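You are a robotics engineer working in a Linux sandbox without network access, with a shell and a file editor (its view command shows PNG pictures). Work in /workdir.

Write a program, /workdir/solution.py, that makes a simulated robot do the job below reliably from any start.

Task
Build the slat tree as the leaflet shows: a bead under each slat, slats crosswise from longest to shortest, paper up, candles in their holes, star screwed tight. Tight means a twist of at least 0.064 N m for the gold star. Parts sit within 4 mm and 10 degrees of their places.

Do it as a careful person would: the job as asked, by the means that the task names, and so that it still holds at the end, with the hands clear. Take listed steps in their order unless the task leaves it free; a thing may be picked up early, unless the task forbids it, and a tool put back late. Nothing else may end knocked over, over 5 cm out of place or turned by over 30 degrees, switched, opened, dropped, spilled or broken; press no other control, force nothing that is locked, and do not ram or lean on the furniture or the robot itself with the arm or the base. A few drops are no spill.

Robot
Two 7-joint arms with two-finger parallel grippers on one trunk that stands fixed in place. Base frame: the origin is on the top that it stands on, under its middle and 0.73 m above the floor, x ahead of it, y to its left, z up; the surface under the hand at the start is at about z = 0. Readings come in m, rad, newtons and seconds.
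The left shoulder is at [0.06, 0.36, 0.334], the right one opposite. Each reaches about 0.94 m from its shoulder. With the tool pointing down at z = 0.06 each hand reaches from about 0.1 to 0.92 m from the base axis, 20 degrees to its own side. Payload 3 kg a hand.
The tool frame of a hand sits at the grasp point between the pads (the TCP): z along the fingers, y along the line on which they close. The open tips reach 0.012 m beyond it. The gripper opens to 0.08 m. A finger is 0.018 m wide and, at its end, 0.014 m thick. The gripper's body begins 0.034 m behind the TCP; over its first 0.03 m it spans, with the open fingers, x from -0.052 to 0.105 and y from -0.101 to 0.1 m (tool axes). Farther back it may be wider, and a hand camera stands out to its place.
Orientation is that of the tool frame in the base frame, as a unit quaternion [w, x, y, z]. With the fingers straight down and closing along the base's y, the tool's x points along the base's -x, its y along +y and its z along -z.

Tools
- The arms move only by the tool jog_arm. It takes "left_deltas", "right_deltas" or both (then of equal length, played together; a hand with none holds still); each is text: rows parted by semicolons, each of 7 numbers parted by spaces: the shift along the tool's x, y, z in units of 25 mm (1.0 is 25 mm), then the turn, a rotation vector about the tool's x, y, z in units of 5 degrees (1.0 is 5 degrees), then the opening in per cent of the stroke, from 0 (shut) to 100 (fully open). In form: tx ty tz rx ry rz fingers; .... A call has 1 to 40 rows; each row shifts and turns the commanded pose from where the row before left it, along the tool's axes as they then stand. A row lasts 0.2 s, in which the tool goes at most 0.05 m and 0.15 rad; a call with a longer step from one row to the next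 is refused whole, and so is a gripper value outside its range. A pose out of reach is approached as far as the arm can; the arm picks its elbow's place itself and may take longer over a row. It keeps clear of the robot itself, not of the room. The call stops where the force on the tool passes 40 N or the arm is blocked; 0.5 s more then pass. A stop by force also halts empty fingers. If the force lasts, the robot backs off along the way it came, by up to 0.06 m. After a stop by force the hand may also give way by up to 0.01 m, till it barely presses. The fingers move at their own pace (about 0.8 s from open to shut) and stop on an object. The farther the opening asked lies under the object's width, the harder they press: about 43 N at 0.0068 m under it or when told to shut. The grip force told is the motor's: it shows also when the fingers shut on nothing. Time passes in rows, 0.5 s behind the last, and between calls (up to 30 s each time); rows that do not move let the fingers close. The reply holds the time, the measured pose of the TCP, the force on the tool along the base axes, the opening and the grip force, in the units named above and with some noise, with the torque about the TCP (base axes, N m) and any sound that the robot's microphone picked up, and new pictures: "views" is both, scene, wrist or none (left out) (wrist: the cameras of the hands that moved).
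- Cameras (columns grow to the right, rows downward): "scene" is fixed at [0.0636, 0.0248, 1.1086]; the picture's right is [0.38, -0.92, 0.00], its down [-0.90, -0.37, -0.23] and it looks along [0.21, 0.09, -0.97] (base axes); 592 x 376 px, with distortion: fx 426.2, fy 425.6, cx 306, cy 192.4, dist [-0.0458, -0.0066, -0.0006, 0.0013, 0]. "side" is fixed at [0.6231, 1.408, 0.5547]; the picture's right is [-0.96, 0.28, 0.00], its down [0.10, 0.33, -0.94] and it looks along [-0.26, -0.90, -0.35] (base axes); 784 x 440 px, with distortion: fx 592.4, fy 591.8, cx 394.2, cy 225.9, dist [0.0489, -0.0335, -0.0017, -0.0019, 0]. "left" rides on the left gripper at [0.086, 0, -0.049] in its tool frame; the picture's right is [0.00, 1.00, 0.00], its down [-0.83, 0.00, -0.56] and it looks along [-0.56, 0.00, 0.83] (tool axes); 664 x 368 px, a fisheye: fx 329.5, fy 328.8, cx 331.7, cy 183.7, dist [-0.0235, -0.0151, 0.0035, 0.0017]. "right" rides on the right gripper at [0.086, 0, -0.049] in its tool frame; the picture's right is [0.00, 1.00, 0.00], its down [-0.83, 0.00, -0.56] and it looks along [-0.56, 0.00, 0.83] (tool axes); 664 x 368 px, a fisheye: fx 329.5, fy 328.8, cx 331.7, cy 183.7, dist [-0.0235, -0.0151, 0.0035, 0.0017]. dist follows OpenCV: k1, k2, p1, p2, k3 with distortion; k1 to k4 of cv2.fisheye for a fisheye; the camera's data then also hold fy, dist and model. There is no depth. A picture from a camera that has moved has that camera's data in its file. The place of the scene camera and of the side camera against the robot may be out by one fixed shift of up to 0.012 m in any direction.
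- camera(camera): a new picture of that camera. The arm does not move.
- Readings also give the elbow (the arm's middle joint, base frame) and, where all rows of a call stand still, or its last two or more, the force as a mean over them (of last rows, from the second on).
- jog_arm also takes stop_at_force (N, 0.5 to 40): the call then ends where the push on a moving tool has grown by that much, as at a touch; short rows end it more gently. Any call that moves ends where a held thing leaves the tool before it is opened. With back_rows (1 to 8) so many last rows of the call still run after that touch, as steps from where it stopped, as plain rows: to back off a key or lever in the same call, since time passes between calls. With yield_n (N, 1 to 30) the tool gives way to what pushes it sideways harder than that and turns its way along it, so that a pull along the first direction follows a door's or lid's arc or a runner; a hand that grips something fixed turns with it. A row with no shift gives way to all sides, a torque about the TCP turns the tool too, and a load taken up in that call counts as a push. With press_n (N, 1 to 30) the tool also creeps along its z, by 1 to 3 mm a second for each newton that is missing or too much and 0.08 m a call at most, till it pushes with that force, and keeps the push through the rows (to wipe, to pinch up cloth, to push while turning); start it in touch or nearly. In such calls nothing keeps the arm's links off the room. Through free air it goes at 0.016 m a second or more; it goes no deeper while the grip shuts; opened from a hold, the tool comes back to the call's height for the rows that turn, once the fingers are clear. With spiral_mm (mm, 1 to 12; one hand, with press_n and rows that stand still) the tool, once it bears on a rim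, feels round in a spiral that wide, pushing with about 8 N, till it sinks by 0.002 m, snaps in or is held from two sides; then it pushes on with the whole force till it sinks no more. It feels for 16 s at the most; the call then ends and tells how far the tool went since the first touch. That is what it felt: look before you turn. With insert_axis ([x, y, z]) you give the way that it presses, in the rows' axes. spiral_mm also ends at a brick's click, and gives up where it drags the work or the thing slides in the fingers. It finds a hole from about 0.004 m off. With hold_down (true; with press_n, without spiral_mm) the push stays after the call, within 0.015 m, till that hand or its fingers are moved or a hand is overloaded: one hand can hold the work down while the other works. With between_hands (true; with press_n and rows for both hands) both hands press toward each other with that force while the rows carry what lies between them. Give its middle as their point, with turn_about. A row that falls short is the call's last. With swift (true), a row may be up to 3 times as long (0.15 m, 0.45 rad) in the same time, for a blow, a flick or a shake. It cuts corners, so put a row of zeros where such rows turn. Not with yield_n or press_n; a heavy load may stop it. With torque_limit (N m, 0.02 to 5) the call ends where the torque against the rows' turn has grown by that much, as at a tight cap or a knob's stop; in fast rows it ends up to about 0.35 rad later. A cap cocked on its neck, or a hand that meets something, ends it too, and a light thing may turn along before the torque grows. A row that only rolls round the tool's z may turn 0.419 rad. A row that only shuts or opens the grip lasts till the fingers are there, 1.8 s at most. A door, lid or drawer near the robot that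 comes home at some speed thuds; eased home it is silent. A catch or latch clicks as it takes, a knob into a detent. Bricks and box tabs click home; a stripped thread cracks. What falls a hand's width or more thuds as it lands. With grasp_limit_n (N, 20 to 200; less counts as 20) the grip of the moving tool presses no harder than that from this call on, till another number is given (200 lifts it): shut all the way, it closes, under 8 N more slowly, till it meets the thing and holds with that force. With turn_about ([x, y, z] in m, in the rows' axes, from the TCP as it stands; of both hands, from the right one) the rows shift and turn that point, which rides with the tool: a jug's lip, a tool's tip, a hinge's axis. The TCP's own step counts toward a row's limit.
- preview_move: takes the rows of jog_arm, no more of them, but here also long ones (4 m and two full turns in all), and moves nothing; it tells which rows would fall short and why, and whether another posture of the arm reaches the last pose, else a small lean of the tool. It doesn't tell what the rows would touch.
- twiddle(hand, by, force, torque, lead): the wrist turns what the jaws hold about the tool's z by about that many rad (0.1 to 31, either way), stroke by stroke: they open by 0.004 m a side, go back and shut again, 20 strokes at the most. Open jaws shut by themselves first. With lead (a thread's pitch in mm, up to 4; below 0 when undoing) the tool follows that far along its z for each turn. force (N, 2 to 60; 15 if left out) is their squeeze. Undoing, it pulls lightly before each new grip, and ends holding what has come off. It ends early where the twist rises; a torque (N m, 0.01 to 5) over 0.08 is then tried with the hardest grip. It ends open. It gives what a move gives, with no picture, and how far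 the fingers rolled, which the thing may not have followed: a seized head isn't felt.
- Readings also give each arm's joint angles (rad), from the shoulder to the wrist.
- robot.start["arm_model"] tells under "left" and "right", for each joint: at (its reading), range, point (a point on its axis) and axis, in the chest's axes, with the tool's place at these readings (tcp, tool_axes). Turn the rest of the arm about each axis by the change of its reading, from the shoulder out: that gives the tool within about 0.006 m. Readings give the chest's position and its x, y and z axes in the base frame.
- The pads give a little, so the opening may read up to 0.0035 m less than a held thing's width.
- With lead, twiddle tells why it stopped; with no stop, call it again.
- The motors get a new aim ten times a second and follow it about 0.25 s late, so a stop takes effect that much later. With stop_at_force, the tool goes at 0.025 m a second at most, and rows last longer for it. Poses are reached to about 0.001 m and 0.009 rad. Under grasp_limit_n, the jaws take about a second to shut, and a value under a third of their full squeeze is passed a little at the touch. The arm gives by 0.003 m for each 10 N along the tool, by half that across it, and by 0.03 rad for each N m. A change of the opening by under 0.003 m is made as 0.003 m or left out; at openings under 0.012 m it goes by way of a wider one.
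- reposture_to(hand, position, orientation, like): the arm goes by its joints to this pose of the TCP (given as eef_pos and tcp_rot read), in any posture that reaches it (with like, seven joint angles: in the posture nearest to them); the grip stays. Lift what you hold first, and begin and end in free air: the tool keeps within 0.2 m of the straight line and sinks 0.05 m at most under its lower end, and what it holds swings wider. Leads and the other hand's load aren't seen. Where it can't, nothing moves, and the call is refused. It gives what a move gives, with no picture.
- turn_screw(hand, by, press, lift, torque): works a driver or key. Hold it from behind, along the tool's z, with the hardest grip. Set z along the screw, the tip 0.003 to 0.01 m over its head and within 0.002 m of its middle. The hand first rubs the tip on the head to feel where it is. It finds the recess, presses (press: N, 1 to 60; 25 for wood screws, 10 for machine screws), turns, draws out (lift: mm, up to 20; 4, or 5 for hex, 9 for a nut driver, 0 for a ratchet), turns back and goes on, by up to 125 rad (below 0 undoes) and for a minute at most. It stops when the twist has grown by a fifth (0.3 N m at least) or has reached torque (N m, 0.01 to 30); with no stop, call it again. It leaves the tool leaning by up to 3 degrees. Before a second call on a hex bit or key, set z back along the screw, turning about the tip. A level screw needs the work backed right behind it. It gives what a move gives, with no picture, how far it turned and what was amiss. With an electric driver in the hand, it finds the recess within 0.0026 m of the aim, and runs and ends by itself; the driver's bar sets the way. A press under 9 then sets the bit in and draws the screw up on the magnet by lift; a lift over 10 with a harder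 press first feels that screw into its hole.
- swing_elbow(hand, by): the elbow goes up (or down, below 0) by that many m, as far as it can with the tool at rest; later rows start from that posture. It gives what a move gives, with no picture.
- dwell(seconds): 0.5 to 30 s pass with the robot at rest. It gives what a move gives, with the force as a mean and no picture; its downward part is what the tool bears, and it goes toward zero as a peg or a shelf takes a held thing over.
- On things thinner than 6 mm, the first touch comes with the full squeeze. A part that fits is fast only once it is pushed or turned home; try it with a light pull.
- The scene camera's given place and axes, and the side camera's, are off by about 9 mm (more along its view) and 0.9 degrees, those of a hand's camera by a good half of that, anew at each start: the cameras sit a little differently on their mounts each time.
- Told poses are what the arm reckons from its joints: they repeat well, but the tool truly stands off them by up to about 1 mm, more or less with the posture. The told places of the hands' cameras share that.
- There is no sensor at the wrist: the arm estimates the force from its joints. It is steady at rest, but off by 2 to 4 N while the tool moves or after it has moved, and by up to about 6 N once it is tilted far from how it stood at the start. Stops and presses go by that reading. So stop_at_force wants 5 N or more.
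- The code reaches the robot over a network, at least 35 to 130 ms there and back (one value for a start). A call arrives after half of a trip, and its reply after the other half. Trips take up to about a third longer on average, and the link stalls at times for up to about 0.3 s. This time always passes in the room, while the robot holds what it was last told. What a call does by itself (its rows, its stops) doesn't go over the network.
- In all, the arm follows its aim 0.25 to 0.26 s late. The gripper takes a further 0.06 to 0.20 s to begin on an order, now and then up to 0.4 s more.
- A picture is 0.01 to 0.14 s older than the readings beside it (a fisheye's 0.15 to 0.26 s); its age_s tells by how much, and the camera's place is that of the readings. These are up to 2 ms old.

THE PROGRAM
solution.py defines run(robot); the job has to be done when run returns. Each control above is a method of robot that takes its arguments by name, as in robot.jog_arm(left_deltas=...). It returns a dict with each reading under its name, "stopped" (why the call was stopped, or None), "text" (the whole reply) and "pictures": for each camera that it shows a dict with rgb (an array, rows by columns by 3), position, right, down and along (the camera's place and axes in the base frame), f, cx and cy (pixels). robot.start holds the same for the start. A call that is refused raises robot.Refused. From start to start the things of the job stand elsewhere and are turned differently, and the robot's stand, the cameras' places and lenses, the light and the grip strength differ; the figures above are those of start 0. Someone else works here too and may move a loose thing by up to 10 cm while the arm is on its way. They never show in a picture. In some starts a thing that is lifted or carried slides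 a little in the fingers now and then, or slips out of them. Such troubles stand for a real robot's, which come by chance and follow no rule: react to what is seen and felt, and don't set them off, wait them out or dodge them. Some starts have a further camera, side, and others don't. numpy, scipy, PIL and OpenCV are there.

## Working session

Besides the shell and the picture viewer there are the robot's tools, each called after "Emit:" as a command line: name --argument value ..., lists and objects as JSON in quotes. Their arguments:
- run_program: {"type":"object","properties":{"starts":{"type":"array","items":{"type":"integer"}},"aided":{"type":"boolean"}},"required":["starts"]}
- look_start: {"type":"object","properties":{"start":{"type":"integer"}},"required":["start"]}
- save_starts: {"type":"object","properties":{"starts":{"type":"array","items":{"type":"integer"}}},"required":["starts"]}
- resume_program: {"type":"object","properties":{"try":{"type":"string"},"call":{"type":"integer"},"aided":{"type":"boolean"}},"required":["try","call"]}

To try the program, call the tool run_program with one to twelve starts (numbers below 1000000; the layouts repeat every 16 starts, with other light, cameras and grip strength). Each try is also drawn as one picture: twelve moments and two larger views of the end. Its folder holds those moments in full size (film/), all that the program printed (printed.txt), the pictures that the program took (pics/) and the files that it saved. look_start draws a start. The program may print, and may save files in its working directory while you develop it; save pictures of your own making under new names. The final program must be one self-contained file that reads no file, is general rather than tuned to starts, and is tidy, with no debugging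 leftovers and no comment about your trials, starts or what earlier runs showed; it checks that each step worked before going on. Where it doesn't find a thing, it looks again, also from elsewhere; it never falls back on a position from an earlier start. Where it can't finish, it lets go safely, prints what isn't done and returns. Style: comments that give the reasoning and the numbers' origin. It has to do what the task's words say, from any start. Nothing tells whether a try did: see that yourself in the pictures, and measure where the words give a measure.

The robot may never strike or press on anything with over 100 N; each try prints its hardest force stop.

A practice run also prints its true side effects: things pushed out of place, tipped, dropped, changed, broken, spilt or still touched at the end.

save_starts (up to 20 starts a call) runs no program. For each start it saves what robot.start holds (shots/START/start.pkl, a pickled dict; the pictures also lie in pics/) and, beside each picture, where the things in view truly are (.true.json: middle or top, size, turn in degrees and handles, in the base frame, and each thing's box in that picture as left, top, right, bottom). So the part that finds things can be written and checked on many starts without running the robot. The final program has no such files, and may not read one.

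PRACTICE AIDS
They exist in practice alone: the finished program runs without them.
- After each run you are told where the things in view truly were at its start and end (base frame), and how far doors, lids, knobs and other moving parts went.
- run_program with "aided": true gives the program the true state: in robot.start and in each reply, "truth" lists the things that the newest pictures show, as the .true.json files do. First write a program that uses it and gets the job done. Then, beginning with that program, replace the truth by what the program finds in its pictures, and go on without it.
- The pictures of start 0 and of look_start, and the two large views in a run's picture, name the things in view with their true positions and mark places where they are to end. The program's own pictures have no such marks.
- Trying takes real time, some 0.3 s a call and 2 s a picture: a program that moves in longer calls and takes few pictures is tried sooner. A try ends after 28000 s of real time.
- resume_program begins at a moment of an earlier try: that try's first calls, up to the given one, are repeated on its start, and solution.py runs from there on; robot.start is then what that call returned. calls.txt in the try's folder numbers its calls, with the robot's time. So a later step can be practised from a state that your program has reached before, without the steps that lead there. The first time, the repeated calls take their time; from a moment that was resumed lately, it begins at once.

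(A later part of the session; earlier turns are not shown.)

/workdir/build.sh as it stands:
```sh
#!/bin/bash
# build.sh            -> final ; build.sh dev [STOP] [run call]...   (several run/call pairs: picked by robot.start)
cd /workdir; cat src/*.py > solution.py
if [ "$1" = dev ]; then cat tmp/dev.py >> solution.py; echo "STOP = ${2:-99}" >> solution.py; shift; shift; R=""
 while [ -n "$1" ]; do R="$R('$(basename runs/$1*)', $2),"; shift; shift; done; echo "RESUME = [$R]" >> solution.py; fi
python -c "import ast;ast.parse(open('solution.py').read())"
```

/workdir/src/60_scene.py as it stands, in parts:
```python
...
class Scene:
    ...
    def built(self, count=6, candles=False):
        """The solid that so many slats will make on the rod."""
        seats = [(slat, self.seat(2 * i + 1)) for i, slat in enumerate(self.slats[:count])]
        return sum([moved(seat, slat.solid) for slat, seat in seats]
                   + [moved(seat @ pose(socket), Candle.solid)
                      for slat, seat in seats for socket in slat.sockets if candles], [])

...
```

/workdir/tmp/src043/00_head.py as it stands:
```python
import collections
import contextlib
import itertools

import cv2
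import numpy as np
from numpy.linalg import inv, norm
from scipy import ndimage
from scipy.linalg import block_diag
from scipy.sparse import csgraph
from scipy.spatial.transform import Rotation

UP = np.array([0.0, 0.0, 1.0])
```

```bash
cd /workdir && cat src/00_head.py src/20_things.py
```

```text
"""Builds the slat tree: beads and slats on the rod, candles in their holes, the star screwed tight.

The hand cameras find each thing by fitting its outlines to the edges in their pictures. Grips and
arm postures are then searched in a model of the things, the room and both arms. Each step ends with
a look at its result; if that is amiss, everything is looked at anew and the job goes on from there.
Lengths are in metres and angles in degrees, except the joints', which are in radians.
"""

import collections
import contextlib
import copy
import itertools

import cv2
import numpy as np
from numpy.linalg import inv, norm
from scipy import ndimage
from scipy.linalg import block_diag
from scipy.sparse import csgraph
from scipy.spatial.transform import Rotation

UP = np.array([0.0, 0.0, 1.0])


# ---------------------------------------------------------------------------------------------
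# The things: sizes (measured in the hand cameras' pictures), solids and ways to grip them
# ---------------------------------------------------------------------------------------------

BOARD = 0.009  # height of the work board above the table
SLAT_LENGTHS = (0.23, 0.2, 0.17, 0.14, 0.11, 0.08)
HOLE = 0.01  # depth of a candle's hole
TIP = 0.012  # the finger tips reach this far beyond the TCP
ROUND = np.array([turn("z", yaw) for yaw in range(0, 360, 15)])


def downward(yaw=0.0, lean=0.0):
    """Fingers down. At yaw 0 the camera is on the robot's side; a lean above 0 raises the camera."""
    return turn("z", yaw) @ turn("y", 180 + lean)


def pinch(point, yaw, lean, depth, across=0.0):
    """The tool pose that has `point` between the pads, `depth` from the tips, `across` toward the camera."""
    return pose(point) @ downward(yaw, lean) @ shift(-across, 0, depth - TIP)


# What shows of a thing is a list of outlines. "solid": the silhouette of the points' convex hull;
# "face" and "hole": a loop with the colour inside or outside it, which shows where it runs anticlockwise.
Outline = collections.namedtuple("Outline", "kind colour points")
Grasp = collections.namedtuple("Grasp", "cost tool width")  # the tool's pose is in the thing's frame


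def rings(*profile, x=0.0, count=24):
    """Circles about z, one for each (radius, height)."""
    around = np.arange(count) * 2 * np.pi / count
    return np.concatenate([np.c_[x + r * np.cos(around), r * np.sin(around), np.full(count, z)] for r, z in profile])


def frames(*profile):
    """Rectangles about z, one for each (half length, half width, height)."""
    return np.array([(a * x, b * y, z) for x, y, z in profile for a, b in ((1, 1), (-1, 1), (-1, -1), (1, -1))])


class Thing:
    name, colour = "", ""
    solid, outlines = [], []  # for keeping clear of it, and for seeing it
    sure = 0.75  # the share of its outlines that must show; it shows 0.1 to 0.2 more, look-alikes that much less
    rests, yaws = [np.eye(4)], range(0, 180, 5)  # the ways it can lie on a flat top, and the turns to search
    steady = 2  # so many of those ways will do for laying it down
    cant = 1.5  # degrees by which it may sit askew between the pads
    glimpse = 0.4  # so much of its outline has to show in a close picture, whose edge cuts off what is long or held
    flat = 5  # degrees within which it is taken to lie flat
    twins = np.array([np.eye(4), turn("z", 180)])  # the turns that leave it as it was
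    handles = []  # the grasps by which the wrist turns it on the rod
    rolls = ()  # degrees by which the hand may be rolled as it shuts on it; the pads then square it

    def __init__(self, T=None):
        self.pose = T

    def at(self, T):
        """A stand-in that lies at this pose."""
        other = copy.copy(self)
        other.pose = T
        return other

    def body(self):
        return moved(self.pose, self.solid)

    @property
    def place(self):
        return self.pose[:3, 3]

    def points(self):
        return np.concatenate([outline.points for outline in self.outlines])

    def serves(self, grasp):
        """Whether it can be put in its place from this grasp, with that place in the camera's view."""
        return angle(grasp[:3, 2], -UP) < 42

    def tops(self, ahead):
        """Points on its top by which a finger can drag it ahead without its rolling or swerving."""
        return []

    def nearest(self, seat):
        """The seat, turned as the thing now is."""
        return min(seat @ self.twins, key=lambda twin: apart(twin, self.pose)[1])


class Bead(Thing):
    """A barrel about z, with its origin in the middle."""
    name, colour, cant = "bead", "red", 8
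    rests, yaws = [shift(z=0.0075), shift(z=0.015) @ turn("x", 90)], range(0, 180, 30)
    twins = ROUND
    solid = drum(0.015, (-0.0075, 0.0075))
    bulge = [(0.015 - 0.0026 * abs(h) ** 3.5, 0.0075 * h) for h in np.linspace(-1, 1, 7)]
    outlines = [Outline("solid", "red", rings(*bulge)),
                *(Outline("hole", "red", rings((0.0091, 0.0075 * side))[::side]) for side in (1, -1))]

    def grasps(self):
        """On a leaning finger the bead sits toward the low corner."""
        leans = (0, 8, -8, 15, -15, 22, -22, 26, -26, 30, -30, 38, 45, -50)
        for yaw, lean, depth in itertools.product(np.arange(0, 360, 7.5), leans, (0.006, 0.0045, 0.003)):
            across = 0.002 if lean == 0 else -0.004 * lean / 45
            cost = abs(lean) / 15 + (0.006 - depth) * 400 + 3 * (yaw % 15 > 0)
            yield Grasp(cost, pinch((0, 0, 0), yaw, lean, depth, across), 0.03)

    def tops(self, ahead):
        return self.place + rings((0.005, 0.0075), count=8) if abs(self.pose[2, 2]) > 0.99 else []


class Slat(Thing):
    """Its length along x, the paper toward z, the origin in the middle."""
    colour, glimpse = "green", 0.15
    rests = [shift(z=0.006), shift(z=0.015) @ turn("x", 90)]
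    rolls = (6, -6)  # lifts one end of the palm over the candles in their rack
    handles = [Grasp(0, pinch((0, 0, 0), yaw, 0, 0.003), 0.03) for yaw in (0, 180)]

    def __init__(self, length, T=None):
        super().__init__(T)
        self.length = length
        self.name = f"{length * 1000:.0f} mm slat"
        self.solid = block((-length / 2, length / 2), (-0.015, 0.015), (-0.006, 0.006))
        # The bottoms of the candles' holes, in the three longest slats.
        self.sockets = [(side * (length / 2 - 0.013), 0, 0.006 - HOLE) for side in (-1, 1) if length > 0.15]
        # The holes are snug: a candle tips the slat by 8 degrees, till that binds on the rod, and only then goes in.
        self.give = np.radians(8) * (length / 2 - 0.013) - 0.001
        self.outlines = [Outline("solid", "green", frames((length / 2, 0.015, -0.006), (length / 2, 0.015, 0.006))),
                         Outline("hole", "green", frames((0.0064, 0.0064, 0.006))),
                         *(Outline("hole", "green", rings((0.00595, 0.006), x=at[0], count=16)) for at in self.sockets)]

    def grasps(self):
        """Best near the middle, with the square hole a little toward the camera, where it shows."""
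        end, places = self.length / 2 - 0.009, np.arange(-0.097, 0.1, 0.015)
        places, leans = [*places[np.abs(places) < end - 0.005], end, -end], (0, 15, -15, 23, 30, 40)
        for side, lean, ahead, room in itertools.product((1, -1), leans, places, (0.0015, 0.0048)):
            sin, cos = np.sin(np.radians(abs(lean))), np.cos(np.radians(lean))
            depth = (0.006 - room - 0.009 * sin) / cos
            cost = abs(lean) / 15 + abs(ahead - 0.008) * (40 if ahead > 0 else 55) + (room - 0.0015) * 300
            yield Grasp(cost, pinch((side * ahead, 0, 0), 90 - 90 * side, lean, depth), 0.03)

    def tops(self, ahead):
        along = ahead @ self.pose[:3, 0]
        shares = (0.3, 0) if abs(along) > 0.8 else ()
        return [carry(self.pose, (np.sign(along) * share * self.length, 0, 0.006)) for share in shares]


class Candle(Thing):
    """Stands along z on its origin."""
    name, colour, sure, flat, glimpse = "candle", "wax", 0.62, 12, 0.2
    rests, yaws = [shift(z=0.0055) @ turn("y", 90), shift(z=0.0005)], range(0, 360, 15)
    steady = 1  # it only stands in the rack
    twins = ROUND
    solid = drum(0.0055, (0, 0.037), boxes=2) + drum(0.002, (0.037, 0.049), boxes=2)
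    outlines = [Outline("solid", "wax", rings((0.0039, 0), (0.0055, 0.0016), (0.0055, 0.0371))),
                Outline("solid", "gold", rings((0.0012, 0.0371), (0.0027, 0.042), (0.0003, 0.0493), count=12))]

    def grasps(self):
        """With the camera low the hand leans out of the tree, and sees the candle's foot."""
        for yaw, lean in itertools.product(range(0, 360, 15), (-22, -14, -30, -10)):
            yield Grasp(abs(lean + 22) / 10, pinch((0, 0, 0.031), yaw, lean, 0.007), 0.011)
        # One that lies is taken by its lower end, which leaves room for the other hand.
        for twin, yaw, lean in itertools.product(self.twins, (-90, 90), (0, 15, -15, 30, -30, 45)):
            tool = pinch((0, 0, 0), yaw, lean, 0.004 - abs(lean) * 0.00006, -np.clip(lean / 6000, -0.005, 0.005))
            yield Grasp(3 + 2 * (yaw > 0) + abs(lean) / 8, twin @ shift(z=0.007) @ turn("x", -90) @ tool, 0.011)


class Star(Thing):
    """From the hub's underside along z to the top point; the plate's faces look along y."""
    name, colour, sure, flat, glimpse = "star", "gold", 0.72, 0, 0.3
    rests, yaws = [shift(z=0.012) @ turn("x", 97), np.eye(4)], range(0, 360, 8)
    handles = [Grasp(0, pinch((0, 0, 0.039), yaw, 0, 0.007), 0.01) for yaw in (0, 180)]
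    solid = drum(0.011, (0, 0.012)) + block((-0.027, 0.027), (-0.0042, 0.0042), (0.011, 0.062))
    ray = np.array([(x, y, z) for x, z in ((0, -0.004), (0.0075, 0.0103), (0, 0.0276), (-0.0075, 0.0103))
                    for y in (-0.0042, 0.0042)])
    outlines = [Outline("solid", "gold", points) for points in
                [rings((0.0109, 0), (0.0109, 0.012)), rings((0.005, 0.012), (0.004, 0.022), count=8),
                 *map(carry, (shift(z=0.0341) @ turn("y", 72 * i) for i in range(5)), [ray] * 5)]]

    def grasps(self):
        """Only from the top, by the plate's faces, can the wrist screw it on.

        Lying, it is taken by the hub, with hand and camera out of the way of the hand that takes over.
        The dearer grips, such as from end to end, only do for laying it down elsewhere.
        """
        faces = [turn("z", yaw) @ turn("x", -90) for yaw in (0, 180)]
        leans = (0, 10, -10, -20, -30)
        for face, side, inward, depth in itertools.product(faces, (-1, 1), leans, (0.009, 0.007, 0.005)):
            tool = shift(z=0.0005 - 0.0002 * max(inward, 0)) @ face @ pinch((0, 0, 0), 90 * side, -side * inward, depth)
            yield Grasp(abs(inward) / 10 + (0.009 - depth) * 300 + 12 * (side > 0 or inward > 0), tool, 0.022)
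        yield from self.handles
        for face, yaw, lean, depth in itertools.product(faces, (0, 180), (0, 15, -15, 30), (0.007, 0.005, 0.003)):
            tool = shift(z=0.0308) @ face @ pinch((0, 0, 0), yaw, lean, depth)
            yield Grasp(12 + abs(lean) / 10 + (0.007 - depth) * 300, tool, 0.0615)


class Foot(Thing):
    """The foot with its square rod; the origin is on the board."""
    name, colour, sure, yaws = "foot", "white", 0.7, [0]
    radius, top, shoulder, stud = 0.058, 0.036, 0.201, 0.209
    solid = drum(radius, (0, top)) + block((-0.006, 0.006), (-0.006, 0.006), (top, stud))
    outlines = [Outline("face", "white", rings((radius - 0.0003, top - 0.0007), count=64)),
                Outline("solid", "wood",
                        frames((0.006, 0.006, top), (0.006, 0.006, 0.197), (0.0042, 0.0042, shoulder))),
                Outline("solid", "white", rings((0.003, shoulder), (0.003, stud), count=12))]


class Rack(Thing):
    """The candles' rack, along x; the origin is on the board."""
    name, colour, sure = "rack", "wood", 0.45
    solid = block((-0.126, 0.126), (-0.015, 0.015), (0, 0.012))
    outlines = [Outline("solid", "wood", frames((0.126, 0.015, 0), (0.126, 0.015, 0.012)))]
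    sockets = 0.042 * (np.arange(6) - 2.5)


class Leaflet(Thing):
    """The origin is the middle of its lower edge. Board, walls and bin stand fixed around it."""
    name, colour = "leaflet", "white"
    sheet = shift(z=0.0035) @ turn("y", 29.6)
    solid = (block((-0.001, 0.008), (-0.213, 0.213), (0, 0.302), sheet)
             + block((0.004, 0.06), (-0.213, 0.213), (0, 0.2), sheet))
    outlines = [Outline("face", "white", carry(sheet @ shift(z=0.151) @ turn("y", -90), frames((0.151, 0.2107, 0))))]
    board = (-0.345, 0.205), (-0.44, 0.44)
    ground = block(*board, (-0.05, 0)) + block((-0.8, 0.2), (-0.8, 1), (-0.1, -BOARD))
    # Triangulated from the hand cameras: back wall, right wall, bin, the wall shelf over it, the shelf's
    # slanting brackets, and the dresser with lamp and peg rail behind the right arm.
    room = (block((0.2, 0.4), (-1, 1.2), (-0.1, 1.2)) + block((-1.2, 0.4), (-1, -0.8), (-0.1, 1.2))
            + block((-0.05, 0.2), (0.46, 0.8), (0, 0.15)) + block((-0.37, 0.2), (0.39, 1.2), (0.78, 0.9))
            + block((-0.55, 0), (0.49, 1.1), (-0.02, 0.2), shift(0.2, 0, 0.53) @ turn("y", 30.5))
            + block((-1.4, -0.74), (-0.8, -0.33), (-0.1, 0.66)))
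```

```bash
cd /workdir && ./build.sh dev 99 && rm -rf tmp/src045 && cp -r src tmp/src045 && tail -3 solution.py
```

```text
wrapm(Job, 'feel_candle', felt, felt0)
STOP = 99
RESUME = []
```

Emit:
run_program --starts '[321,322,323,324,326,327,328,329,331,332,333,334]' --aided true

```text
start 321: the program ran to its end; ended at 1662 s after 911 calls; force stops 0; side effects: none; picture: runs/045_start321/film.png
truly, at the start (base frame, m): red spacer bead middle [0.339, -0.104, 0.017], turned -111.0 degrees; longest tree slat middle [0.374, 0.55, 0.015], turned -90.0 degrees; red spacer bead middle [0.446, -0.081, 0.017], turned 14.0 degrees; extra long tree slat middle [0.23, 0.497, 0.015], turned -85.0 degrees; red spacer bead middle [0.258, -0.166, 0.014], turned -37.0 degrees; long tree slat middle [0.439, 0.54, 0.015], turned -90.0 degrees; red spacer bead middle [0.209, -0.006, 0.017], turned -136.0 degrees; medium tree slat middle [0.309, 0.52, 0.015], turned -90.0 degrees; red spacer bead middle [0.206, 0.085, 0.017], turned 97.0 degrees; short tree slat middle [0.478, 0.159, 0.015], turned 64.0 degrees; red spacer bead middle [0.284, 0.086, 0.017], turned -31.0 degrees; shortest tree slat middle [0.572, 0.535, 0.015], turned -158.0 degrees; wooden peg candle middle [0.404, 0.12, 0.034], turned -90.0 degrees; wooden peg candle middle [0.404, 0.078, 0.034], turned -90.0 degrees; wooden peg candle middle [0.404, 0.036, 0.034], turned -90.0 degrees; wooden peg candle middle [0.404, -0.006, 0.034], turned -90.0 degrees
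truly, at the end (base frame, m): red spacer bead middle [0.362, 0.281, 0.16], turned -45.0 degrees; longest tree slat middle [0.362, 0.281, 0.066], turned -93.0 degrees; red spacer bead middle [0.362, 0.282, 0.133], turned -10.0 degrees; extra long tree slat middle [0.362, 0.282, 0.093], turned 177.0 degrees; red spacer bead middle [0.363, 0.281, 0.187], turned 135.0 degrees; long tree slat middle [0.362, 0.282, 0.119], turned -93.0 degrees; red spacer bead middle [0.362, 0.281, 0.079], turned 141.0 degrees; medium tree slat middle [0.362, 0.281, 0.146], turned 177.0 degrees; red spacer bead middle [0.362, 0.281, 0.106], turned 45.0 degrees; short tree slat middle [0.362, 0.281, 0.173], turned 87.0 degrees; red spacer bead middle [0.362, 0.281, 0.052], turned -76.0 degrees; shortest tree slat middle [0.362, 0.281, 0.2], turned -6.0 degrees; wooden peg candle middle [0.356, 0.179, 0.086], turned -69.0 degrees; wooden peg candle middle [0.369, 0.384, 0.086], turned 46.0 degrees; wooden peg candle middle [0.275, 0.286, 0.115], turned 47.0 degrees; wooden peg candle middle [0.449, 0.277, 0.113], turned -120.0 degrees
Looking again: the fingers missed the bead
The tree is built.

start 322: the program ran to its end; ended at 1419 s after 791 calls; force stops 0; side effects: none; picture: runs/045_start322/film.png
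truly, at the start (base frame, m): red spacer bead middle [0.276, -0.146, 0.017], turned 31.0 degrees; longest tree slat middle [0.374, 0.45, 0.015], turned -90.0 degrees; red spacer bead middle [0.479, 0.049, 0.017], turned 68.0 degrees; extra long tree slat middle [0.207, 0.51, 0.015], turned 68.0 degrees; red spacer bead middle [0.451, -0.175, 0.017], turned -57.0 degrees; long tree slat middle [0.439, 0.44, 0.015], turned -90.0 degrees; red spacer bead middle [0.195, -0.041, 0.017], turned -51.0 degrees; medium tree slat middle [0.309, 0.42, 0.015], turned -90.0 degrees; red spacer bead middle [0.498, 0.156, 0.017], turned 2.0 degrees; short tree slat middle [0.484, -0.06, 0.015], turned -90.0 degrees; red spacer bead middle [0.175, 0.052, 0.013], turned -109.0 degrees; shortest tree slat middle [0.528, 0.427, 0.015], turned -169.0 degrees; wooden peg candle middle [0.404, 0.02, 0.034], turned -90.0 degrees; wooden peg candle middle [0.404, -0.022, 0.034], turned -90.0 degrees; wooden peg candle middle [0.404, -0.064, 0.034], turned -90.0 degrees; wooden peg candle middle [0.404, -0.106, 0.034], turned -90.0 degrees
truly, at the end (base frame, m): red spacer bead middle [0.362, 0.183, 0.16], turned 132.0 degrees; longest tree slat middle [0.362, 0.184, 0.066], turned 89.0 degrees; red spacer bead middle [0.362, 0.184, 0.079], turned 87.0 degrees; extra long tree slat middle [0.361, 0.184, 0.093], turned -1.0 degrees; red spacer bead middle [0.361, 0.183, 0.187], turned 26.0 degrees; long tree slat middle [0.361, 0.183, 0.119], turned -91.0 degrees; red spacer bead middle [0.361, 0.183, 0.133], turned -31.0 degrees; medium tree slat middle [0.361, 0.183, 0.146], turned 179.0 degrees; red spacer bead middle [0.362, 0.184, 0.052], turned 40.0 degrees; short tree slat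 middle [0.361, 0.183, 0.173], turned -91.0 degrees; red spacer bead middle [0.361, 0.183, 0.106], turned -76.0 degrees; shortest tree slat middle [0.361, 0.183, 0.2], turned -1.0 degrees; wooden peg candle middle [0.363, 0.286, 0.086], turned 115.0 degrees; wooden peg candle middle [0.361, 0.082, 0.086], turned 105.0 degrees; wooden peg candle middle [0.274, 0.185, 0.115], turned 49.0 degrees; wooden peg candle middle [0.448, 0.182, 0.113], turned -128.0 degrees
Looking again: the fingers missed the 110 mm slat
The tree is built.

start 323: the program ran to its end; ended at 1636 s after 808 calls; force stops 0; side effects: none; picture: runs/045_start323/film.png
truly, at the start (base frame, m): red spacer bead middle [0.194, -0.149, 0.017], turned 105.0 degrees; longest tree slat middle [0.374, 0.25, 0.015], turned -90.0 degrees; red spacer bead middle [0.203, -0.087, 0.017], turned -46.0 degrees; extra long tree slat middle [0.254, 0.196, 0.015], turned 93.0 degrees; red spacer bead middle [0.511, -0.409, 0.017], turned -21.0 degrees; long tree slat middle [0.439, 0.24, 0.015], turned -90.0 degrees; red spacer bead middle [0.424, -0.452, 0.017], turned 129.0 degrees; medium tree slat middle [0.133, 0.181, 0.006], turned 91.0 degrees; red spacer bead middle [0.543, -0.287, 0.017], turned 101.0 degrees; short tree slat middle [0.456, -0.186, 0.015], turned -88.0 degrees; red spacer bead middle [0.245, -0.414, 0.017], turned -178.0 degrees; shortest tree slat middle [0.513, 0.268, 0.015], turned 126.0 degrees; wooden peg candle middle [0.404, -0.18, 0.034], turned -90.0 degrees; wooden peg candle middle [0.404, -0.222, 0.034], turned -90.0 degrees; wooden peg candle middle [0.404, -0.264, 0.034], turned -90.0 degrees; wooden peg candle middle [0.404, -0.306,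 0.034], turned -90.0 degrees
truly, at the end (base frame, m): red spacer bead middle [0.361, -0.017, 0.079], turned 180.0 degrees; longest tree slat middle [0.361, -0.018, 0.066], turned -90.0 degrees; red spacer bead middle [0.361, -0.017, 0.052], turned -85.0 degrees; extra long tree slat middle [0.361, -0.017, 0.093], turned 0.0 degrees; red spacer bead middle [0.362, -0.018, 0.16], turned 3.0 degrees; long tree slat middle [0.362, -0.018, 0.119], turned -90.0 degrees; red spacer bead middle [0.362, -0.018, 0.187], turned -96.0 degrees; medium tree slat middle [0.362, -0.018, 0.146], turned -180.0 degrees; red spacer bead middle [0.361, -0.017, 0.106], turned 178.0 degrees; short tree slat middle [0.362, -0.018, 0.173], turned -90.0 degrees; red spacer bead middle [0.362, -0.018, 0.133], turned 148.0 degrees; shortest tree slat middle [0.362, -0.018, 0.2], turned -180.0 degrees; wooden peg candle middle [0.362, -0.12, 0.086], turned -127.0 degrees; wooden peg candle middle [0.361, 0.085, 0.087], turned 47.0 degrees; wooden peg candle middle [0.274, -0.017, 0.113], turned 66.0 degrees; wooden peg candle middle [0.448, -0.017, 0.113], turned -117.0 degrees
The tree is built.

start 324: the program ran to its end; ended at 1435 s after 789 calls; force stops 0; side effects: none; picture: runs/045_start324/film.png
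truly, at the start (base frame, m): red spacer bead middle [0.19, 0.102, 0.017], turned -157.0 degrees; longest tree slat middle [0.315, 0.491, 0.015], turned -76.0 degrees; red spacer bead middle [0.484, 0.104, 0.017], turned -84.0 degrees; extra long tree slat middle [0.244, 0.495, 0.015], turned -90.0 degrees; red spacer bead middle [0.466, -0.137, 0.017], turned 57.0 degrees; long tree slat middle [0.45, 0.512, 0.015], turned -104.0 degrees; red spacer bead middle [0.204, -0.154, 0.017], turned 170.0 degrees; medium tree slat middle [0.172, 0.445, 0.012], turned 96.0 degrees; red spacer bead middle [0.178, -0.054, 0.014], turned 48.0 degrees; short tree slat middle [0.491, -0.036, 0.015], turned 81.0 degrees; red spacer bead middle [0.366, -0.171, 0.017], turned -70.0 degrees; shortest tree slat middle [0.546, 0.531, 0.015], turned -48.0 degrees; wooden peg candle middle [0.404, 0.07, 0.034], turned -90.0 degrees; wooden peg candle middle [0.404, 0.028, 0.034], turned -90.0 degrees; wooden peg candle middle [0.404, -0.014, 0.034], turned -90.0 degrees; wooden peg candle middle [0.404, -0.056, 0.034], turned -90.0 degrees
truly, at the end (base frame, m): red spacer bead middle [0.361, 0.236, 0.079], turned -136.0 degrees; longest tree slat middle [0.362, 0.236, 0.066], turned 88.0 degrees; red spacer bead middle [0.362, 0.236, 0.052], turned -73.0 degrees; extra long tree slat middle [0.361, 0.236, 0.093], turned 179.0 degrees; red spacer bead middle [0.362, 0.236, 0.133], turned 32.0 degrees; long tree slat middle [0.361, 0.236, 0.119], turned -92.0 degrees; red spacer bead middle [0.361, 0.236, 0.187], turned 7.0 degrees; medium tree slat middle [0.361, 0.236, 0.146], turned -2.0 degrees; red spacer bead middle [0.361, 0.237, 0.106], turned -97.0 degrees; short tree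 slat middle [0.361, 0.236, 0.173], turned 88.0 degrees; red spacer bead middle [0.362, 0.236, 0.16], turned -41.0 degrees; shortest tree slat middle [0.361, 0.236, 0.2], turned -2.0 degrees; wooden peg candle middle [0.365, 0.339, 0.087], turned 55.0 degrees; wooden peg candle middle [0.358, 0.134, 0.087], turned -60.0 degrees; wooden peg candle middle [0.274, 0.239, 0.115], turned 44.0 degrees; wooden peg candle middle [0.448, 0.234, 0.113], turned -129.0 degrees
The tree is built.

start 326: the program ran to its end; ended at 1736 s after 907 calls; force stops 2, the hardest at 40 N; side effects: none; picture: runs/045_start326/film.png
truly, at the start (base frame, m): red spacer bead middle [0.168, 0.086, 0.017], turned -70.0 degrees; longest tree slat middle [0.324, 0.5, 0.015], turned -90.0 degrees; red spacer bead middle [0.234, -0.219, 0.012], turned 169.0 degrees; extra long tree slat middle [0.105, 0.481, 0.013], turned -12.0 degrees; red spacer bead middle [0.305, 0.085, 0.017], turned -146.0 degrees; long tree slat middle [0.389, 0.49, 0.015], turned -90.0 degrees; red spacer bead middle [0.447, -0.166, 0.017], turned 67.0 degrees; medium tree slat middle [0.251, 0.439, 0.015], turned 85.0 degrees; red spacer bead middle [0.214, 0.2, 0.017], turned -15.0 degrees; short tree slat middle [0.326, -0.221, 0.013], turned 139.0 degrees; red spacer bead middle [0.139, -0.069, 0.017], turned -162.0 degrees; shortest tree slat middle [0.49, 0.512, 0.015], turned -82.0 degrees; wooden peg candle middle [0.354, 0.07, 0.034], turned -90.0 degrees; wooden peg candle middle [0.354, 0.028, 0.034], turned -90.0 degrees; wooden peg candle middle [0.354, -0.014, 0.034], turned -90.0 degrees; wooden peg candle middle [0.354, -0.056, 0.034], turned -90.0 degrees
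truly, at the end (base frame, m): red spacer bead middle [0.312, 0.233, 0.106], turned -91.0 degrees; longest tree slat middle [0.313, 0.234, 0.066], turned 88.0 degrees; red spacer bead middle [0.313, 0.233, 0.187], turned 6.0 degrees; extra long tree slat middle [0.312, 0.234, 0.093], turned -2.0 degrees; red spacer bead middle [0.312, 0.233, 0.079], turned -10.0 degrees; long tree slat middle [0.313, 0.233, 0.119], turned 88.0 degrees; red spacer bead middle [0.312, 0.234, 0.16], turned 149.0 degrees; medium tree slat middle [0.312, 0.234, 0.146], turned -1.0 degrees; red spacer bead middle [0.312, 0.234, 0.052], turned -37.0 degrees; short tree slat middle [0.312, 0.234, 0.173], turned -91.0 degrees; red spacer bead middle [0.313, 0.233, 0.133], turned -79.0 degrees; shortest tree slat middle [0.312, 0.234, 0.2], turned 177.0 degrees; wooden peg candle middle [0.315, 0.336, 0.087], turned 40.0 degrees; wooden peg candle middle [0.31, 0.132, 0.087], turned 131.0 degrees; wooden peg candle middle [0.398, 0.231, 0.115], turned 46.0 degrees; wooden peg candle middle [0.225, 0.236, 0.114], turned 42.0 degrees
Looking again: the left hand fell short: stopped in row 2 (left hand): the force on the tool passed its limit at 40 N (the readings are from after the stop); the commanded pose is now the measured one
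Looking again: the left hand fell short: out of reach
Looking again: the fingers missed the 200 mm slat
The tree is built.

start 327: the program ran to its end; ended at 1556 s after 817 calls; force stops 0; side effects: none; picture: runs/045_start327/film.png
truly, at the start (base frame, m): red spacer bead middle [0.243, 0.241, 0.017], turned 141.0 degrees; longest tree slat middle [0.374, 0.55, 0.015], turned -90.0 degrees; red spacer bead middle [0.234, 0.11, 0.017], turned -85.0 degrees; extra long tree slat middle [0.176, 0.543, 0.014], turned 39.0 degrees; red spacer bead middle [0.52, -0.068, 0.017], turned 161.0 degrees; long tree slat middle [0.439, 0.54, 0.015], turned -90.0 degrees; red spacer bead middle [0.491, 0.374, 0.017], turned -33.0 degrees; medium tree slat middle [0.309, 0.52, 0.015], turned -90.0 degrees; red spacer bead middle [0.242, 0.06, 0.017], turned -117.0 degrees; short tree slat middle [0.285, -0.087, 0.015], turned 145.0 degrees; red spacer bead middle [0.177, 0.089, 0.013], turned -157.0 degrees; shortest tree slat middle [0.564, 0.576, 0.015], turned -25.0 degrees; wooden peg candle middle [0.404, 0.12, 0.034], turned -90.0 degrees; wooden peg candle middle [0.404, 0.078, 0.034], turned -90.0 degrees; wooden peg candle middle [0.404, 0.036, 0.034], turned -90.0 degrees; wooden peg candle middle [0.404, -0.006, 0.034], turned -90.0 degrees
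truly, at the end (base frame, m): red spacer bead middle [0.362, 0.281, 0.052], turned 103.0 degrees; longest tree slat middle [0.361, 0.28, 0.066], turned -92.0 degrees; red spacer bead middle [0.361, 0.28, 0.106], turned -148.0 degrees; extra long tree slat middle [0.361, 0.28, 0.093], turned -2.0 degrees; red spacer bead middle [0.361, 0.28, 0.187], turned -152.0 degrees; long tree slat middle [0.361, 0.28, 0.119], turned -92.0 degrees; red spacer bead middle [0.361, 0.28, 0.079], turned -52.0 degrees; medium tree slat middle [0.361, 0.28, 0.146], turned 178.0 degrees; red spacer bead middle [0.361, 0.28, 0.133], turned -174.0 degrees; short tree slat middle [0.361, 0.28, 0.173], turned 88.0 degrees; red spacer bead middle [0.361, 0.28, 0.16], turned -179.0 degrees; shortest tree slat middle [0.362, 0.28, 0.2], turned 177.0 degrees; wooden peg candle middle [0.357, 0.178, 0.086], turned -64.0 degrees; wooden peg candle middle [0.366, 0.382, 0.087], turned 44.0 degrees; wooden peg candle middle [0.274, 0.283, 0.115], turned 39.0 degrees; wooden peg candle middle [0.448, 0.278, 0.113], turned 149.0 degrees
The tree is built.

start 328: the program ran to its end; ended at 2169 s after 1056 calls; force stops 1, the hardest at 40 N; side effects: none; picture: runs/045_start328/film.png
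truly, at the start (base frame, m): red spacer bead middle [0.212, 0.229, 0.017], turned -138.0 degrees; longest tree slat middle [0.324, 0.55, 0.015], turned -90.0 degrees; red spacer bead middle [0.214, 0.105, 0.017], turned 51.0 degrees; extra long tree slat middle [0.137, 0.578, 0.015], turned 76.0 degrees; red spacer bead middle [0.299, 0.147, 0.017], turned 107.0 degrees; long tree slat middle [0.389, 0.54, 0.015], turned -90.0 degrees; red spacer bead middle [0.222, -0.102, 0.017], turned -6.0 degrees; medium tree slat middle [0.259, 0.52, 0.015], turned -90.0 degrees; red spacer bead middle [0.285, -0.167, 0.013], turned -42.0 degrees; short tree slat middle [0.468, 0.026, 0.015], turned 17.0 degrees; red spacer bead middle [0.224, 0.162, 0.017], turned 91.0 degrees; shortest tree slat middle [0.511, 0.568, 0.015], turned 33.0 degrees; wooden peg candle middle [0.354, 0.12, 0.034], turned -90.0 degrees; wooden peg candle middle [0.354, 0.078, 0.034], turned -90.0 degrees; wooden peg candle middle [0.354, 0.036, 0.034], turned -90.0 degrees; wooden peg candle middle [0.354, -0.006, 0.034], turned -90.0 degrees
truly, at the end (base frame, m): red spacer bead middle [0.311, 0.279, 0.133], turned -54.0 degrees; longest tree slat middle [0.311, 0.28, 0.066], turned -95.0 degrees; red spacer bead middle [0.311, 0.28, 0.106], turned -144.0 degrees; extra long tree slat middle [0.311, 0.28, 0.093], turned 176.0 degrees; red spacer bead middle [0.311, 0.279, 0.052], turned 160.0 degrees; long tree slat middle [0.311, 0.279, 0.119], turned -93.0 degrees; red spacer bead middle [0.312, 0.279, 0.187], turned -136.0 degrees; medium tree slat middle [0.311, 0.279, 0.146], turned -3.0 degrees; red spacer bead middle [0.311, 0.279, 0.16], turned 24.0 degrees; short tree slat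 middle [0.311, 0.279, 0.173], turned -93.0 degrees; red spacer bead middle [0.311, 0.28, 0.079], turned -135.0 degrees; shortest tree slat middle [0.311, 0.279, 0.2], turned 178.0 degrees; wooden peg candle middle [0.302, 0.178, 0.086], turned -124.0 degrees; wooden peg candle middle [0.32, 0.382, 0.087], turned 114.0 degrees; wooden peg candle middle [0.398, 0.273, 0.114], turned -148.0 degrees; wooden peg candle middle [0.225, 0.286, 0.115], turned 38.0 degrees
Looking again: the bead is out of both hands' reach
Looking again: the bead is out of both hands' reach
Looking again: the bead is out of both hands' reach
Looking again: the bead is out of both hands' reach
Looking again: the fingers missed the bead
Looking again: the 80 mm slat slipped out of the fingers
The tree is built.

start 329: the program ran to its end; ended at 1541 s after 827 calls; force stops 0; side effects: none; picture: runs/045_start329/film.png
truly, at the start (base frame, m): red spacer bead middle [0.176, 0.236, 0.013], turned 130.0 degrees; longest tree slat middle [0.374, 0.55, 0.015], turned -90.0 degrees; red spacer bead middle [0.426, -0.141, 0.017], turned -120.0 degrees; extra long tree slat middle [0.239, 0.577, 0.015], turned 84.0 degrees; red spacer bead middle [0.174, 0.153, 0.012], turned -84.0 degrees; long tree slat middle [0.143, 0.524, 0.006], turned -84.0 degrees; red spacer bead middle [0.352, 0.115, 0.017], turned -94.0 degrees; medium tree slat middle [0.324, 0.648, 0.015], turned -92.0 degrees; red spacer bead middle [0.24, 0.181, 0.017], turned 171.0 degrees; short tree slat middle [0.327, -0.17, 0.013], turned -15.0 degrees; red spacer bead middle [0.2, 0.069, 0.017], turned 145.0 degrees; shortest tree slat middle [0.504, 0.5, 0.015], turned -90.0 degrees; wooden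 peg candle middle [0.404, 0.12, 0.034], turned -90.0 degrees; wooden peg candle middle [0.404, 0.078, 0.034], turned -90.0 degrees; wooden peg candle middle [0.404, 0.036, 0.034], turned -90.0 degrees; wooden peg candle middle [0.404, -0.006, 0.034], turned -90.0 degrees
truly, at the end (base frame, m): red spacer bead middle [0.362, 0.28, 0.106], turned 54.0 degrees; longest tree slat middle [0.362, 0.28, 0.066], turned -91.0 degrees; red spacer bead middle [0.363, 0.28, 0.187], turned 4.0 degrees; extra long tree slat middle [0.362, 0.28, 0.093], turned -3.0 degrees; red spacer bead middle [0.362, 0.28, 0.133], turned -108.0 degrees; long tree slat middle [0.362, 0.28, 0.119], turned 87.0 degrees; red spacer bead middle [0.362, 0.28, 0.079], turned -92.0 degrees; medium tree slat middle [0.362, 0.28, 0.146], turned 177.0 degrees; red spacer bead middle [0.363, 0.28, 0.052], turned 163.0 degrees; short tree slat middle [0.362, 0.28, 0.173], turned 87.0 degrees; red spacer bead middle [0.362, 0.281, 0.16], turned 98.0 degrees; shortest tree slat middle [0.362, 0.28, 0.2], turned 174.0 degrees; wooden peg candle middle [0.36, 0.178, 0.086], turned -66.0 degrees; wooden peg candle middle [0.364, 0.382, 0.086], turned 42.0 degrees; wooden peg candle middle [0.275, 0.284, 0.114], turned 45.0 degrees; wooden peg candle middle [0.449, 0.276, 0.113], turned 151.0 degrees
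The tree is built.

start 331: the program ran to its end; ended at 1588 s after 845 calls; force stops 1, the hardest at 49 N; side effects: none; picture: runs/045_start331/film.png
truly, at the start (base frame, m): red spacer bead middle [0.376, -0.131, 0.017], turned 155.0 degrees; longest tree slat middle [0.157, 0.512, 0.012], turned -72.0 degrees; red spacer bead middle [0.322, 0.132, 0.017], turned 9.0 degrees; extra long tree slat middle [0.244, 0.545, 0.015], turned -90.0 degrees; red spacer bead middle [0.358, 0.038, 0.017], turned 107.0 degrees; long tree slat middle [0.439, 0.54, 0.015], turned -90.0 degrees; red spacer bead middle [0.223, -0.085, 0.017], turned -27.0 degrees; medium tree slat middle [0.309, 0.52, 0.015], turned -90.0 degrees; red spacer bead middle [0.494, 0.135, 0.017], turned 43.0 degrees; short tree slat middle [0.479, -0.058, 0.015], turned 42.0 degrees; red spacer bead middle [0.317, -0.098, 0.017], turned -18.0 degrees; shortest tree slat middle [0.58, 0.561, 0.015], turned -52.0 degrees; wooden peg candle middle [0.404, 0.12, 0.034], turned -90.0 degrees; wooden peg candle middle [0.404, 0.078, 0.034], turned -90.0 degrees; wooden peg candle middle [0.404, 0.036, 0.034], turned -90.0 degrees; wooden peg candle middle [0.404, -0.006, 0.034], turned -90.0 degrees
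truly, at the end (base frame, m): red spacer bead middle [0.365, 0.276, 0.187], turned -167.0 degrees; longest tree slat middle [0.365, 0.277, 0.066], turned 87.0 degrees; red spacer bead middle [0.365, 0.277, 0.052], turned 47.0 degrees; extra long tree slat middle [0.364, 0.277, 0.093], turned 177.0 degrees; red spacer bead middle [0.364, 0.276, 0.106], turned 153.0 degrees; long tree slat middle [0.364, 0.277, 0.119], turned -93.0 degrees; red spacer bead middle [0.364, 0.276, 0.16], turned -100.0 degrees; medium tree slat middle [0.364, 0.276, 0.146], turned 176.0 degrees; red spacer bead middle [0.365, 0.276, 0.079], turned 40.0 degrees; short tree slat middle [0.365, 0.277, 0.173], turned 86.0 degrees; red spacer bead middle [0.364, 0.277, 0.133], turned -53.0 degrees; shortest tree slat middle [0.365, 0.277, 0.2], turned 177.0 degrees; wooden peg candle middle [0.371, 0.379, 0.086], turned 46.0 degrees; wooden peg candle middle [0.359, 0.175, 0.087], turned -67.0 degrees; wooden peg candle middle [0.277, 0.282, 0.115], turned 49.0 degrees; wooden peg candle middle [0.451, 0.272, 0.113], turned 149.0 degrees
Looking again: the fingers missed the star
The tree is built.

start 332: the program ran to its end; ended at 1402 s after 777 calls; force stops 0; side effects: none; picture: runs/045_start332/film.png
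truly, at the start (base frame, m): red spacer bead middle [0.405, 0.082, 0.017], turned -78.0 degrees; longest tree slat middle [0.374, 0.45, 0.015], turned -90.0 degrees; red spacer bead middle [0.177, -0.022, 0.013], turned 56.0 degrees; extra long tree slat middle [0.244, 0.445, 0.015], turned -90.0 degrees; red spacer bead middle [0.399, -0.253, 0.017], turned -79.0 degrees; long tree slat middle [0.451, 0.425, 0.015], turned 88.0 degrees; red spacer bead middle [0.277, 0.048, 0.017], turned 173.0 degrees; medium tree slat middle [0.186, 0.412, 0.015], turned -81.0 degrees; red spacer bead middle [0.185, -0.164, 0.017], turned -95.0 degrees; short tree slat middle [0.498, -0.153, 0.015], turned 26.0 degrees; red spacer bead middle [0.344, -0.03, 0.017], turned 18.0 degrees; shortest tree slat middle [0.566, 0.476, 0.015], turned 89.0 degrees; wooden peg candle middle [0.404, 0.02, 0.034], turned -90.0 degrees; wooden peg candle middle [0.404, -0.022, 0.034], turned -90.0 degrees; wooden peg candle middle [0.404, -0.064, 0.034], turned -90.0 degrees; wooden peg candle middle [0.404, -0.106, 0.034], turned -90.0 degrees
truly, at the end (base frame, m): red spacer bead middle [0.358, 0.18, 0.052], turned -100.0 degrees; longest tree slat middle [0.358, 0.179, 0.066], turned 88.0 degrees; red spacer bead middle [0.358, 0.18, 0.133], turned 37.0 degrees; extra long tree slat middle [0.358, 0.18, 0.093], turned 178.0 degrees; red spacer bead middle [0.358, 0.18, 0.187], turned 75.0 degrees; long tree slat middle [0.358, 0.18, 0.119], turned -91.0 degrees; red spacer bead middle [0.358, 0.179, 0.079], turned 146.0 degrees; medium tree slat middle [0.358, 0.18, 0.146], turned 179.0 degrees; red spacer bead middle [0.358, 0.18, 0.16], turned -40.0 degrees; short tree slat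 middle [0.358, 0.18, 0.173], turned -92.0 degrees; red spacer bead middle [0.358, 0.18, 0.106], turned -7.0 degrees; shortest tree slat middle [0.358, 0.18, 0.2], turned -2.0 degrees; wooden peg candle middle [0.361, 0.281, 0.086], turned 61.0 degrees; wooden peg candle middle [0.354, 0.077, 0.087], turned -64.0 degrees; wooden peg candle middle [0.271, 0.182, 0.113], turned 44.0 degrees; wooden peg candle middle [0.445, 0.177, 0.113], turned -134.0 degrees
The tree is built.

start 333: the program ran to its end; ended at 1388 s after 813 calls; force stops 0; side effects: none; picture: runs/045_start333/film.png
truly, at the start (base frame, m): red spacer bead middle [0.289, -0.112, 0.017], turned 75.0 degrees; longest tree slat middle [0.358, 0.428, 0.015], turned 87.0 degrees; red spacer bead middle [0.477, -0.221, 0.017], turned -97.0 degrees; extra long tree slat middle [0.208, 0.534, 0.015], turned -173.0 degrees; red spacer bead middle [0.57, -0.063, 0.017], turned 74.0 degrees; long tree slat middle [0.443, 0.429, 0.015], turned -79.0 degrees; red spacer bead middle [0.378, -0.244, 0.017], turned -21.0 degrees; medium tree slat middle [0.203, 0.389, 0.015], turned -64.0 degrees; red spacer bead middle [0.425, 0.079, 0.017], turned 149.0 degrees; short tree slat middle [0.484, -0.06, 0.015], turned -90.0 degrees; red spacer bead middle [0.529, -0.162, 0.017], turned 42.0 degrees; shortest tree slat middle [0.533, 0.433, 0.015], turned -165.0 degrees; wooden peg candle middle [0.404, 0.02, 0.034], turned -90.0 degrees; wooden peg candle middle [0.404, -0.022, 0.034], turned -90.0 degrees; wooden peg candle middle [0.404, -0.064, 0.034], turned -90.0 degrees; wooden peg candle middle [0.404, -0.106, 0.034], turned -90.0 degrees
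truly, at the end (base frame, m): red spacer bead middle [0.363, 0.18, 0.079], turned 75.0 degrees; longest tree slat middle [0.364, 0.18, 0.066], turned -92.0 degrees; red spacer bead middle [0.363, 0.18, 0.16], turned -30.0 degrees; extra long tree slat middle [0.363, 0.18, 0.093], turned 179.0 degrees; long tree slat middle [0.364, 0.18, 0.119], turned 89.0 degrees; red spacer bead middle [0.364, 0.18, 0.187], turned 64.0 degrees; medium tree slat middle [0.363, 0.18, 0.146], turned -1.0 degrees; red spacer bead middle [0.363, 0.18, 0.052], turned -177.0 degrees; short tree slat middle [0.363, 0.18, 0.173], turned 89.0 degrees; red spacer bead middle [0.363, 0.18, 0.133], turned 66.0 degrees; shortest tree slat middle [0.363, 0.18, 0.2], turned -1.0 degrees; wooden peg candle middle [0.366, 0.282, 0.086], turned 128.0 degrees; wooden peg candle middle [0.361, 0.078, 0.086], turned 99.0 degrees; wooden peg candle middle [0.276, 0.182, 0.113], turned 46.0 degrees; wooden peg candle middle [0.45, 0.178, 0.113], turned -133.0 degrees; wooden peg candle middle [0.365, 0.252, 0.142], turned -47.0 degrees
The tree is built.

start 334: the program ran to its end; ended at 1406 s after 784 calls; force stops 1, the hardest at 40 N; side effects: none; picture: runs/045_start334/film.png
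truly, at the start (base frame, m): red spacer bead middle [0.178, 0.025, 0.014], turned -73.0 degrees; longest tree slat middle [0.374, 0.4, 0.015], turned -90.0 degrees; red spacer bead middle [0.229, -0.224, 0.017], turned -112.0 degrees; extra long tree slat middle [0.217, 0.456, 0.015], turned -116.0 degrees; red spacer bead middle [0.492, -0.043, 0.017], turned 179.0 degrees; long tree slat middle [0.432, 0.438, 0.015], turned 101.0 degrees; red spacer bead middle [0.196, -0.068, 0.017], turned -46.0 degrees; medium tree slat middle [0.309, 0.37, 0.015], turned -90.0 degrees; red spacer bead middle [0.299, -0.32, 0.012], turned -14.0 degrees; short tree slat middle [0.454, -0.161, 0.015], turned 79.0 degrees; red spacer bead middle [0.527, -0.173, 0.017], turned -94.0 degrees; shortest tree slat middle [0.523, 0.437, 0.015], turned -25.0 degrees; wooden peg candle middle [0.404, -0.03, 0.034], turned -90.0 degrees; wooden peg candle middle [0.404, -0.072, 0.034], turned -90.0 degrees; wooden peg candle middle [0.404, -0.114, 0.034], turned -90.0 degrees; wooden peg candle middle [0.404, -0.156, 0.034], turned -90.0 degrees
truly, at the end (base frame, m): red spacer bead middle [0.359, 0.133, 0.052], turned -70.0 degrees; longest tree slat middle [0.36, 0.133, 0.066], turned 88.0 degrees; extra long tree slat middle [0.359, 0.133, 0.093], turned 179.0 degrees; red spacer bead middle [0.36, 0.133, 0.079], turned -177.0 degrees; long tree slat middle [0.359, 0.133, 0.119], turned -92.0 degrees; red spacer bead middle [0.359, 0.134, 0.106], turned -90.0 degrees; medium tree slat middle [0.359, 0.134, 0.146], turned 178.0 degrees; red spacer bead middle [0.359, 0.134, 0.187], turned 148.0 degrees; short tree slat middle [0.359, 0.134, 0.173], turned -92.0 degrees; red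 spacer bead middle [0.359, 0.133, 0.133], turned -16.0 degrees; shortest tree slat middle [0.36, 0.134, 0.2], turned -2.0 degrees; wooden peg candle middle [0.363, 0.235, 0.087], turned 116.0 degrees; wooden peg candle middle [0.356, 0.031, 0.086], turned -136.0 degrees; wooden peg candle middle [0.272, 0.136, 0.113], turned 64.0 degrees; wooden peg candle middle [0.446, 0.131, 0.115], turned -133.0 degrees; wooden peg candle middle [0.361, 0.205, 0.14], turned -29.0 degrees
Looking again: the bead didn't slide down to its place
The tree is built.
```

```bash
cd /workdir
for s in 321 322 326 328 331 334; do echo "=== $s"; grep -n -E "TROUBLE|STOP|REFUSED|==" runs/045_start$s/log.txt | grep -v "stop_=[56] " | cut -c1-220; done; cat tmp/lg.sh
```

```text
=== 321
176:  == lay_aside
232:  TROUBLE the fingers missed the bead
404:  == unblock
422:  == lay_aside
589:  == unblock
591:  == push
734:  == swivel -30
828:   #504 jog_ l t=952 [442.3 319.2 124.2] F [ 0.  -1.7  2.9] Tz 0.02 gap 10.0 stop_=12 STOP stopped in row 14 (left hand): the force on the tool changed by as much as was asked; the commanded pose now l 
919:  == swivel 60
980:  == swivel -29.795671123395337
1013:  == hand_over
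=== 322
420:   #243 jog_ l t=456 [ 483.6 -110.2   35.5] F [ 2.3 -0.7 -0.4] Tz 0.15 gap 42.8 stop_=10 STOP stopped in row 4 (left hand): the force on the tool changed by as much as was asked; the commanded pose now li 
424:  TROUBLE the fingers missed the 110 mm slat
835:  == hand_over
=== 326
173:   #89 jog_ l t=198 [323.6 511.6  35.4] F [-1.2  0.6  0.4] Tz -0.02 gap 43.2 stop_=10 STOP stopped in row 4 (left hand): the force on the tool changed by as much as was asked; the commanded pose now li 
175:   #90 jog_ l t=199 [323.5 511.6  35.1] F [-1.1  1.6  1.2] Tz -0.08 gap 43.2 STOP stopped in row 2 (left hand): the force on the tool passed its limit at 40 N (the readings are from after the  
176:  TROUBLE the left hand fell short: stopped in row 2 (left hand): the force on the tool passed its limit at 40 N (the readings are from after the stop); the commanded pose is now the measured one
297:  TROUBLE the left hand fell short: out of reach
352:  TROUBLE the fingers missed the 200 mm slat
502:   #300 jog_ r t=622 [138.6 -66.8  21.6] F [ 0.   0.2 -0.9] Tz 0.13 gap 42.8 stop_=10 STOP stopped in row 4 (right hand): the force on the tool passed its limit at 40 N (the readings are from after the 
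698:  == swivel 30
832:   #506 jog_ r t=981 [390.1 189.8 122.1] F [2.1 0.3 1. ] Tz 0.17 gap 10.0 stop_=12 STOP stopped in row 13 (right hand): the force on the tool changed by as much as was asked; the commanded pose now  
858:  == swivel -60
888:   #538 reposture_to REFUSED it found no way there; nothing moved [201.4  95.7 172.8] [1.12, 0.02, 0.14, 2.58, -0.82, 0.38, 1.53] from [[-2.21, -0.24, -0.03, 2.11, -0.0, 1.27, 0.0], [0.78, 0.25, 0.02, 2.37, -0.01, 0.
926:  == swivel 90
1026:  == swivel -56.067333251965394
1059:  == hand_over
=== 328
139:  == unblock
165:  TROUBLE the bead is out of both hands' reach
244:  == unblock
270:  TROUBLE the bead is out of both hands' reach
318:  == unblock
345:  TROUBLE the bead is out of both hands' reach
392:  == unblock
420:  TROUBLE the bead is out of both hands' reach
478:  == lay_aside
732:   #378 jog_ r t=880 [ 224.1 -103.3   30.5] F [ 0.7 -1.7  2.3] Tz 0.03 gap 43.2 stop_=10 STOP stopped in row 4 (right hand): the force on the tool passed its limit at 40 N (the readings are from after the 
736:  TROUBLE the fingers missed the bead
894:   #492 jog_ l t=1141 [535.6 593.2  85.7] F [ 1.2 -2.9  0. ] Tz -0.28 gap 0.0 STOP stopped in row 4 (left hand): the held thing left the tool; the commanded pose is now the measured one 
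895:  TROUBLE the 80 mm slat slipped out of the fingers
1064:  == swivel -60
1176:  == swivel -90
1281:  == swivel -40.50527059970668
1316:  == hand_over
=== 331
179:   #93 reposture_to REFUSED it found no way there; nothing moved [376.9 490.9 401. ] [-0.39, -0.69, 0.0, 2.53, 0.0, 1.3, -0.71] from [[-1.3, -0.02, -0.11, 2.96, 0.5, 0.92, -0.03], [0.09, -0.64, -0.0, 2.14, -0.0, 1.65
611:  == swivel -30
766:  == swivel 60
827:  == swivel -30.043864373925302
857:   #523 jog_ l t=1007 [170.6  25.6  22.7] F [0.1 0.6 0.3] Tz 0.01 gap 35.0 stop_=10 STOP stopped in row 5 (left hand): the force on the tool passed its limit at 49 N (the readings are from after the  
861:  TROUBLE the fingers missed the star
898:  == lay_aside
917:  == hand_over
=== 334
136:   #66 jog_ r t=155 [173.3  24.6  18.8] F [ 0.5  0.1 -0.3] Tz 0.09 gap 42.9 stop_=10 STOP stopped in row 4 (right hand): the force on the tool passed its limit at 40 N (the readings are from after the 
158:  TROUBLE the bead didn't slide down to its place
508:   #307 jog_ r t=597 [ 298.8 -321.1   18. ] F [0.3 1.  1. ] Tz 0.27 gap 43.3 stop_=10 STOP stopped in row 4 (right hand): the force on the tool changed by as much as was asked; the commanded pose now l 
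829:  == hand_over
#!/bin/bash
# lg.sh run from to : compact log between call numbers
awk -v a=$2 -v b=$3 '/^   #/{n=substr($1,2)+0} n>=a && n<=b' /workdir/runs/$1/log.txt | grep -v -e "  off" -e " camera " | sed -E 's/ +/ /g; s/\[ /[/g; s/ \]/]/g; s/ t=[0-9]+//; s/held-rod\(tool\) \[[^]]*\] //' | cut -c1-${4:-150}
```

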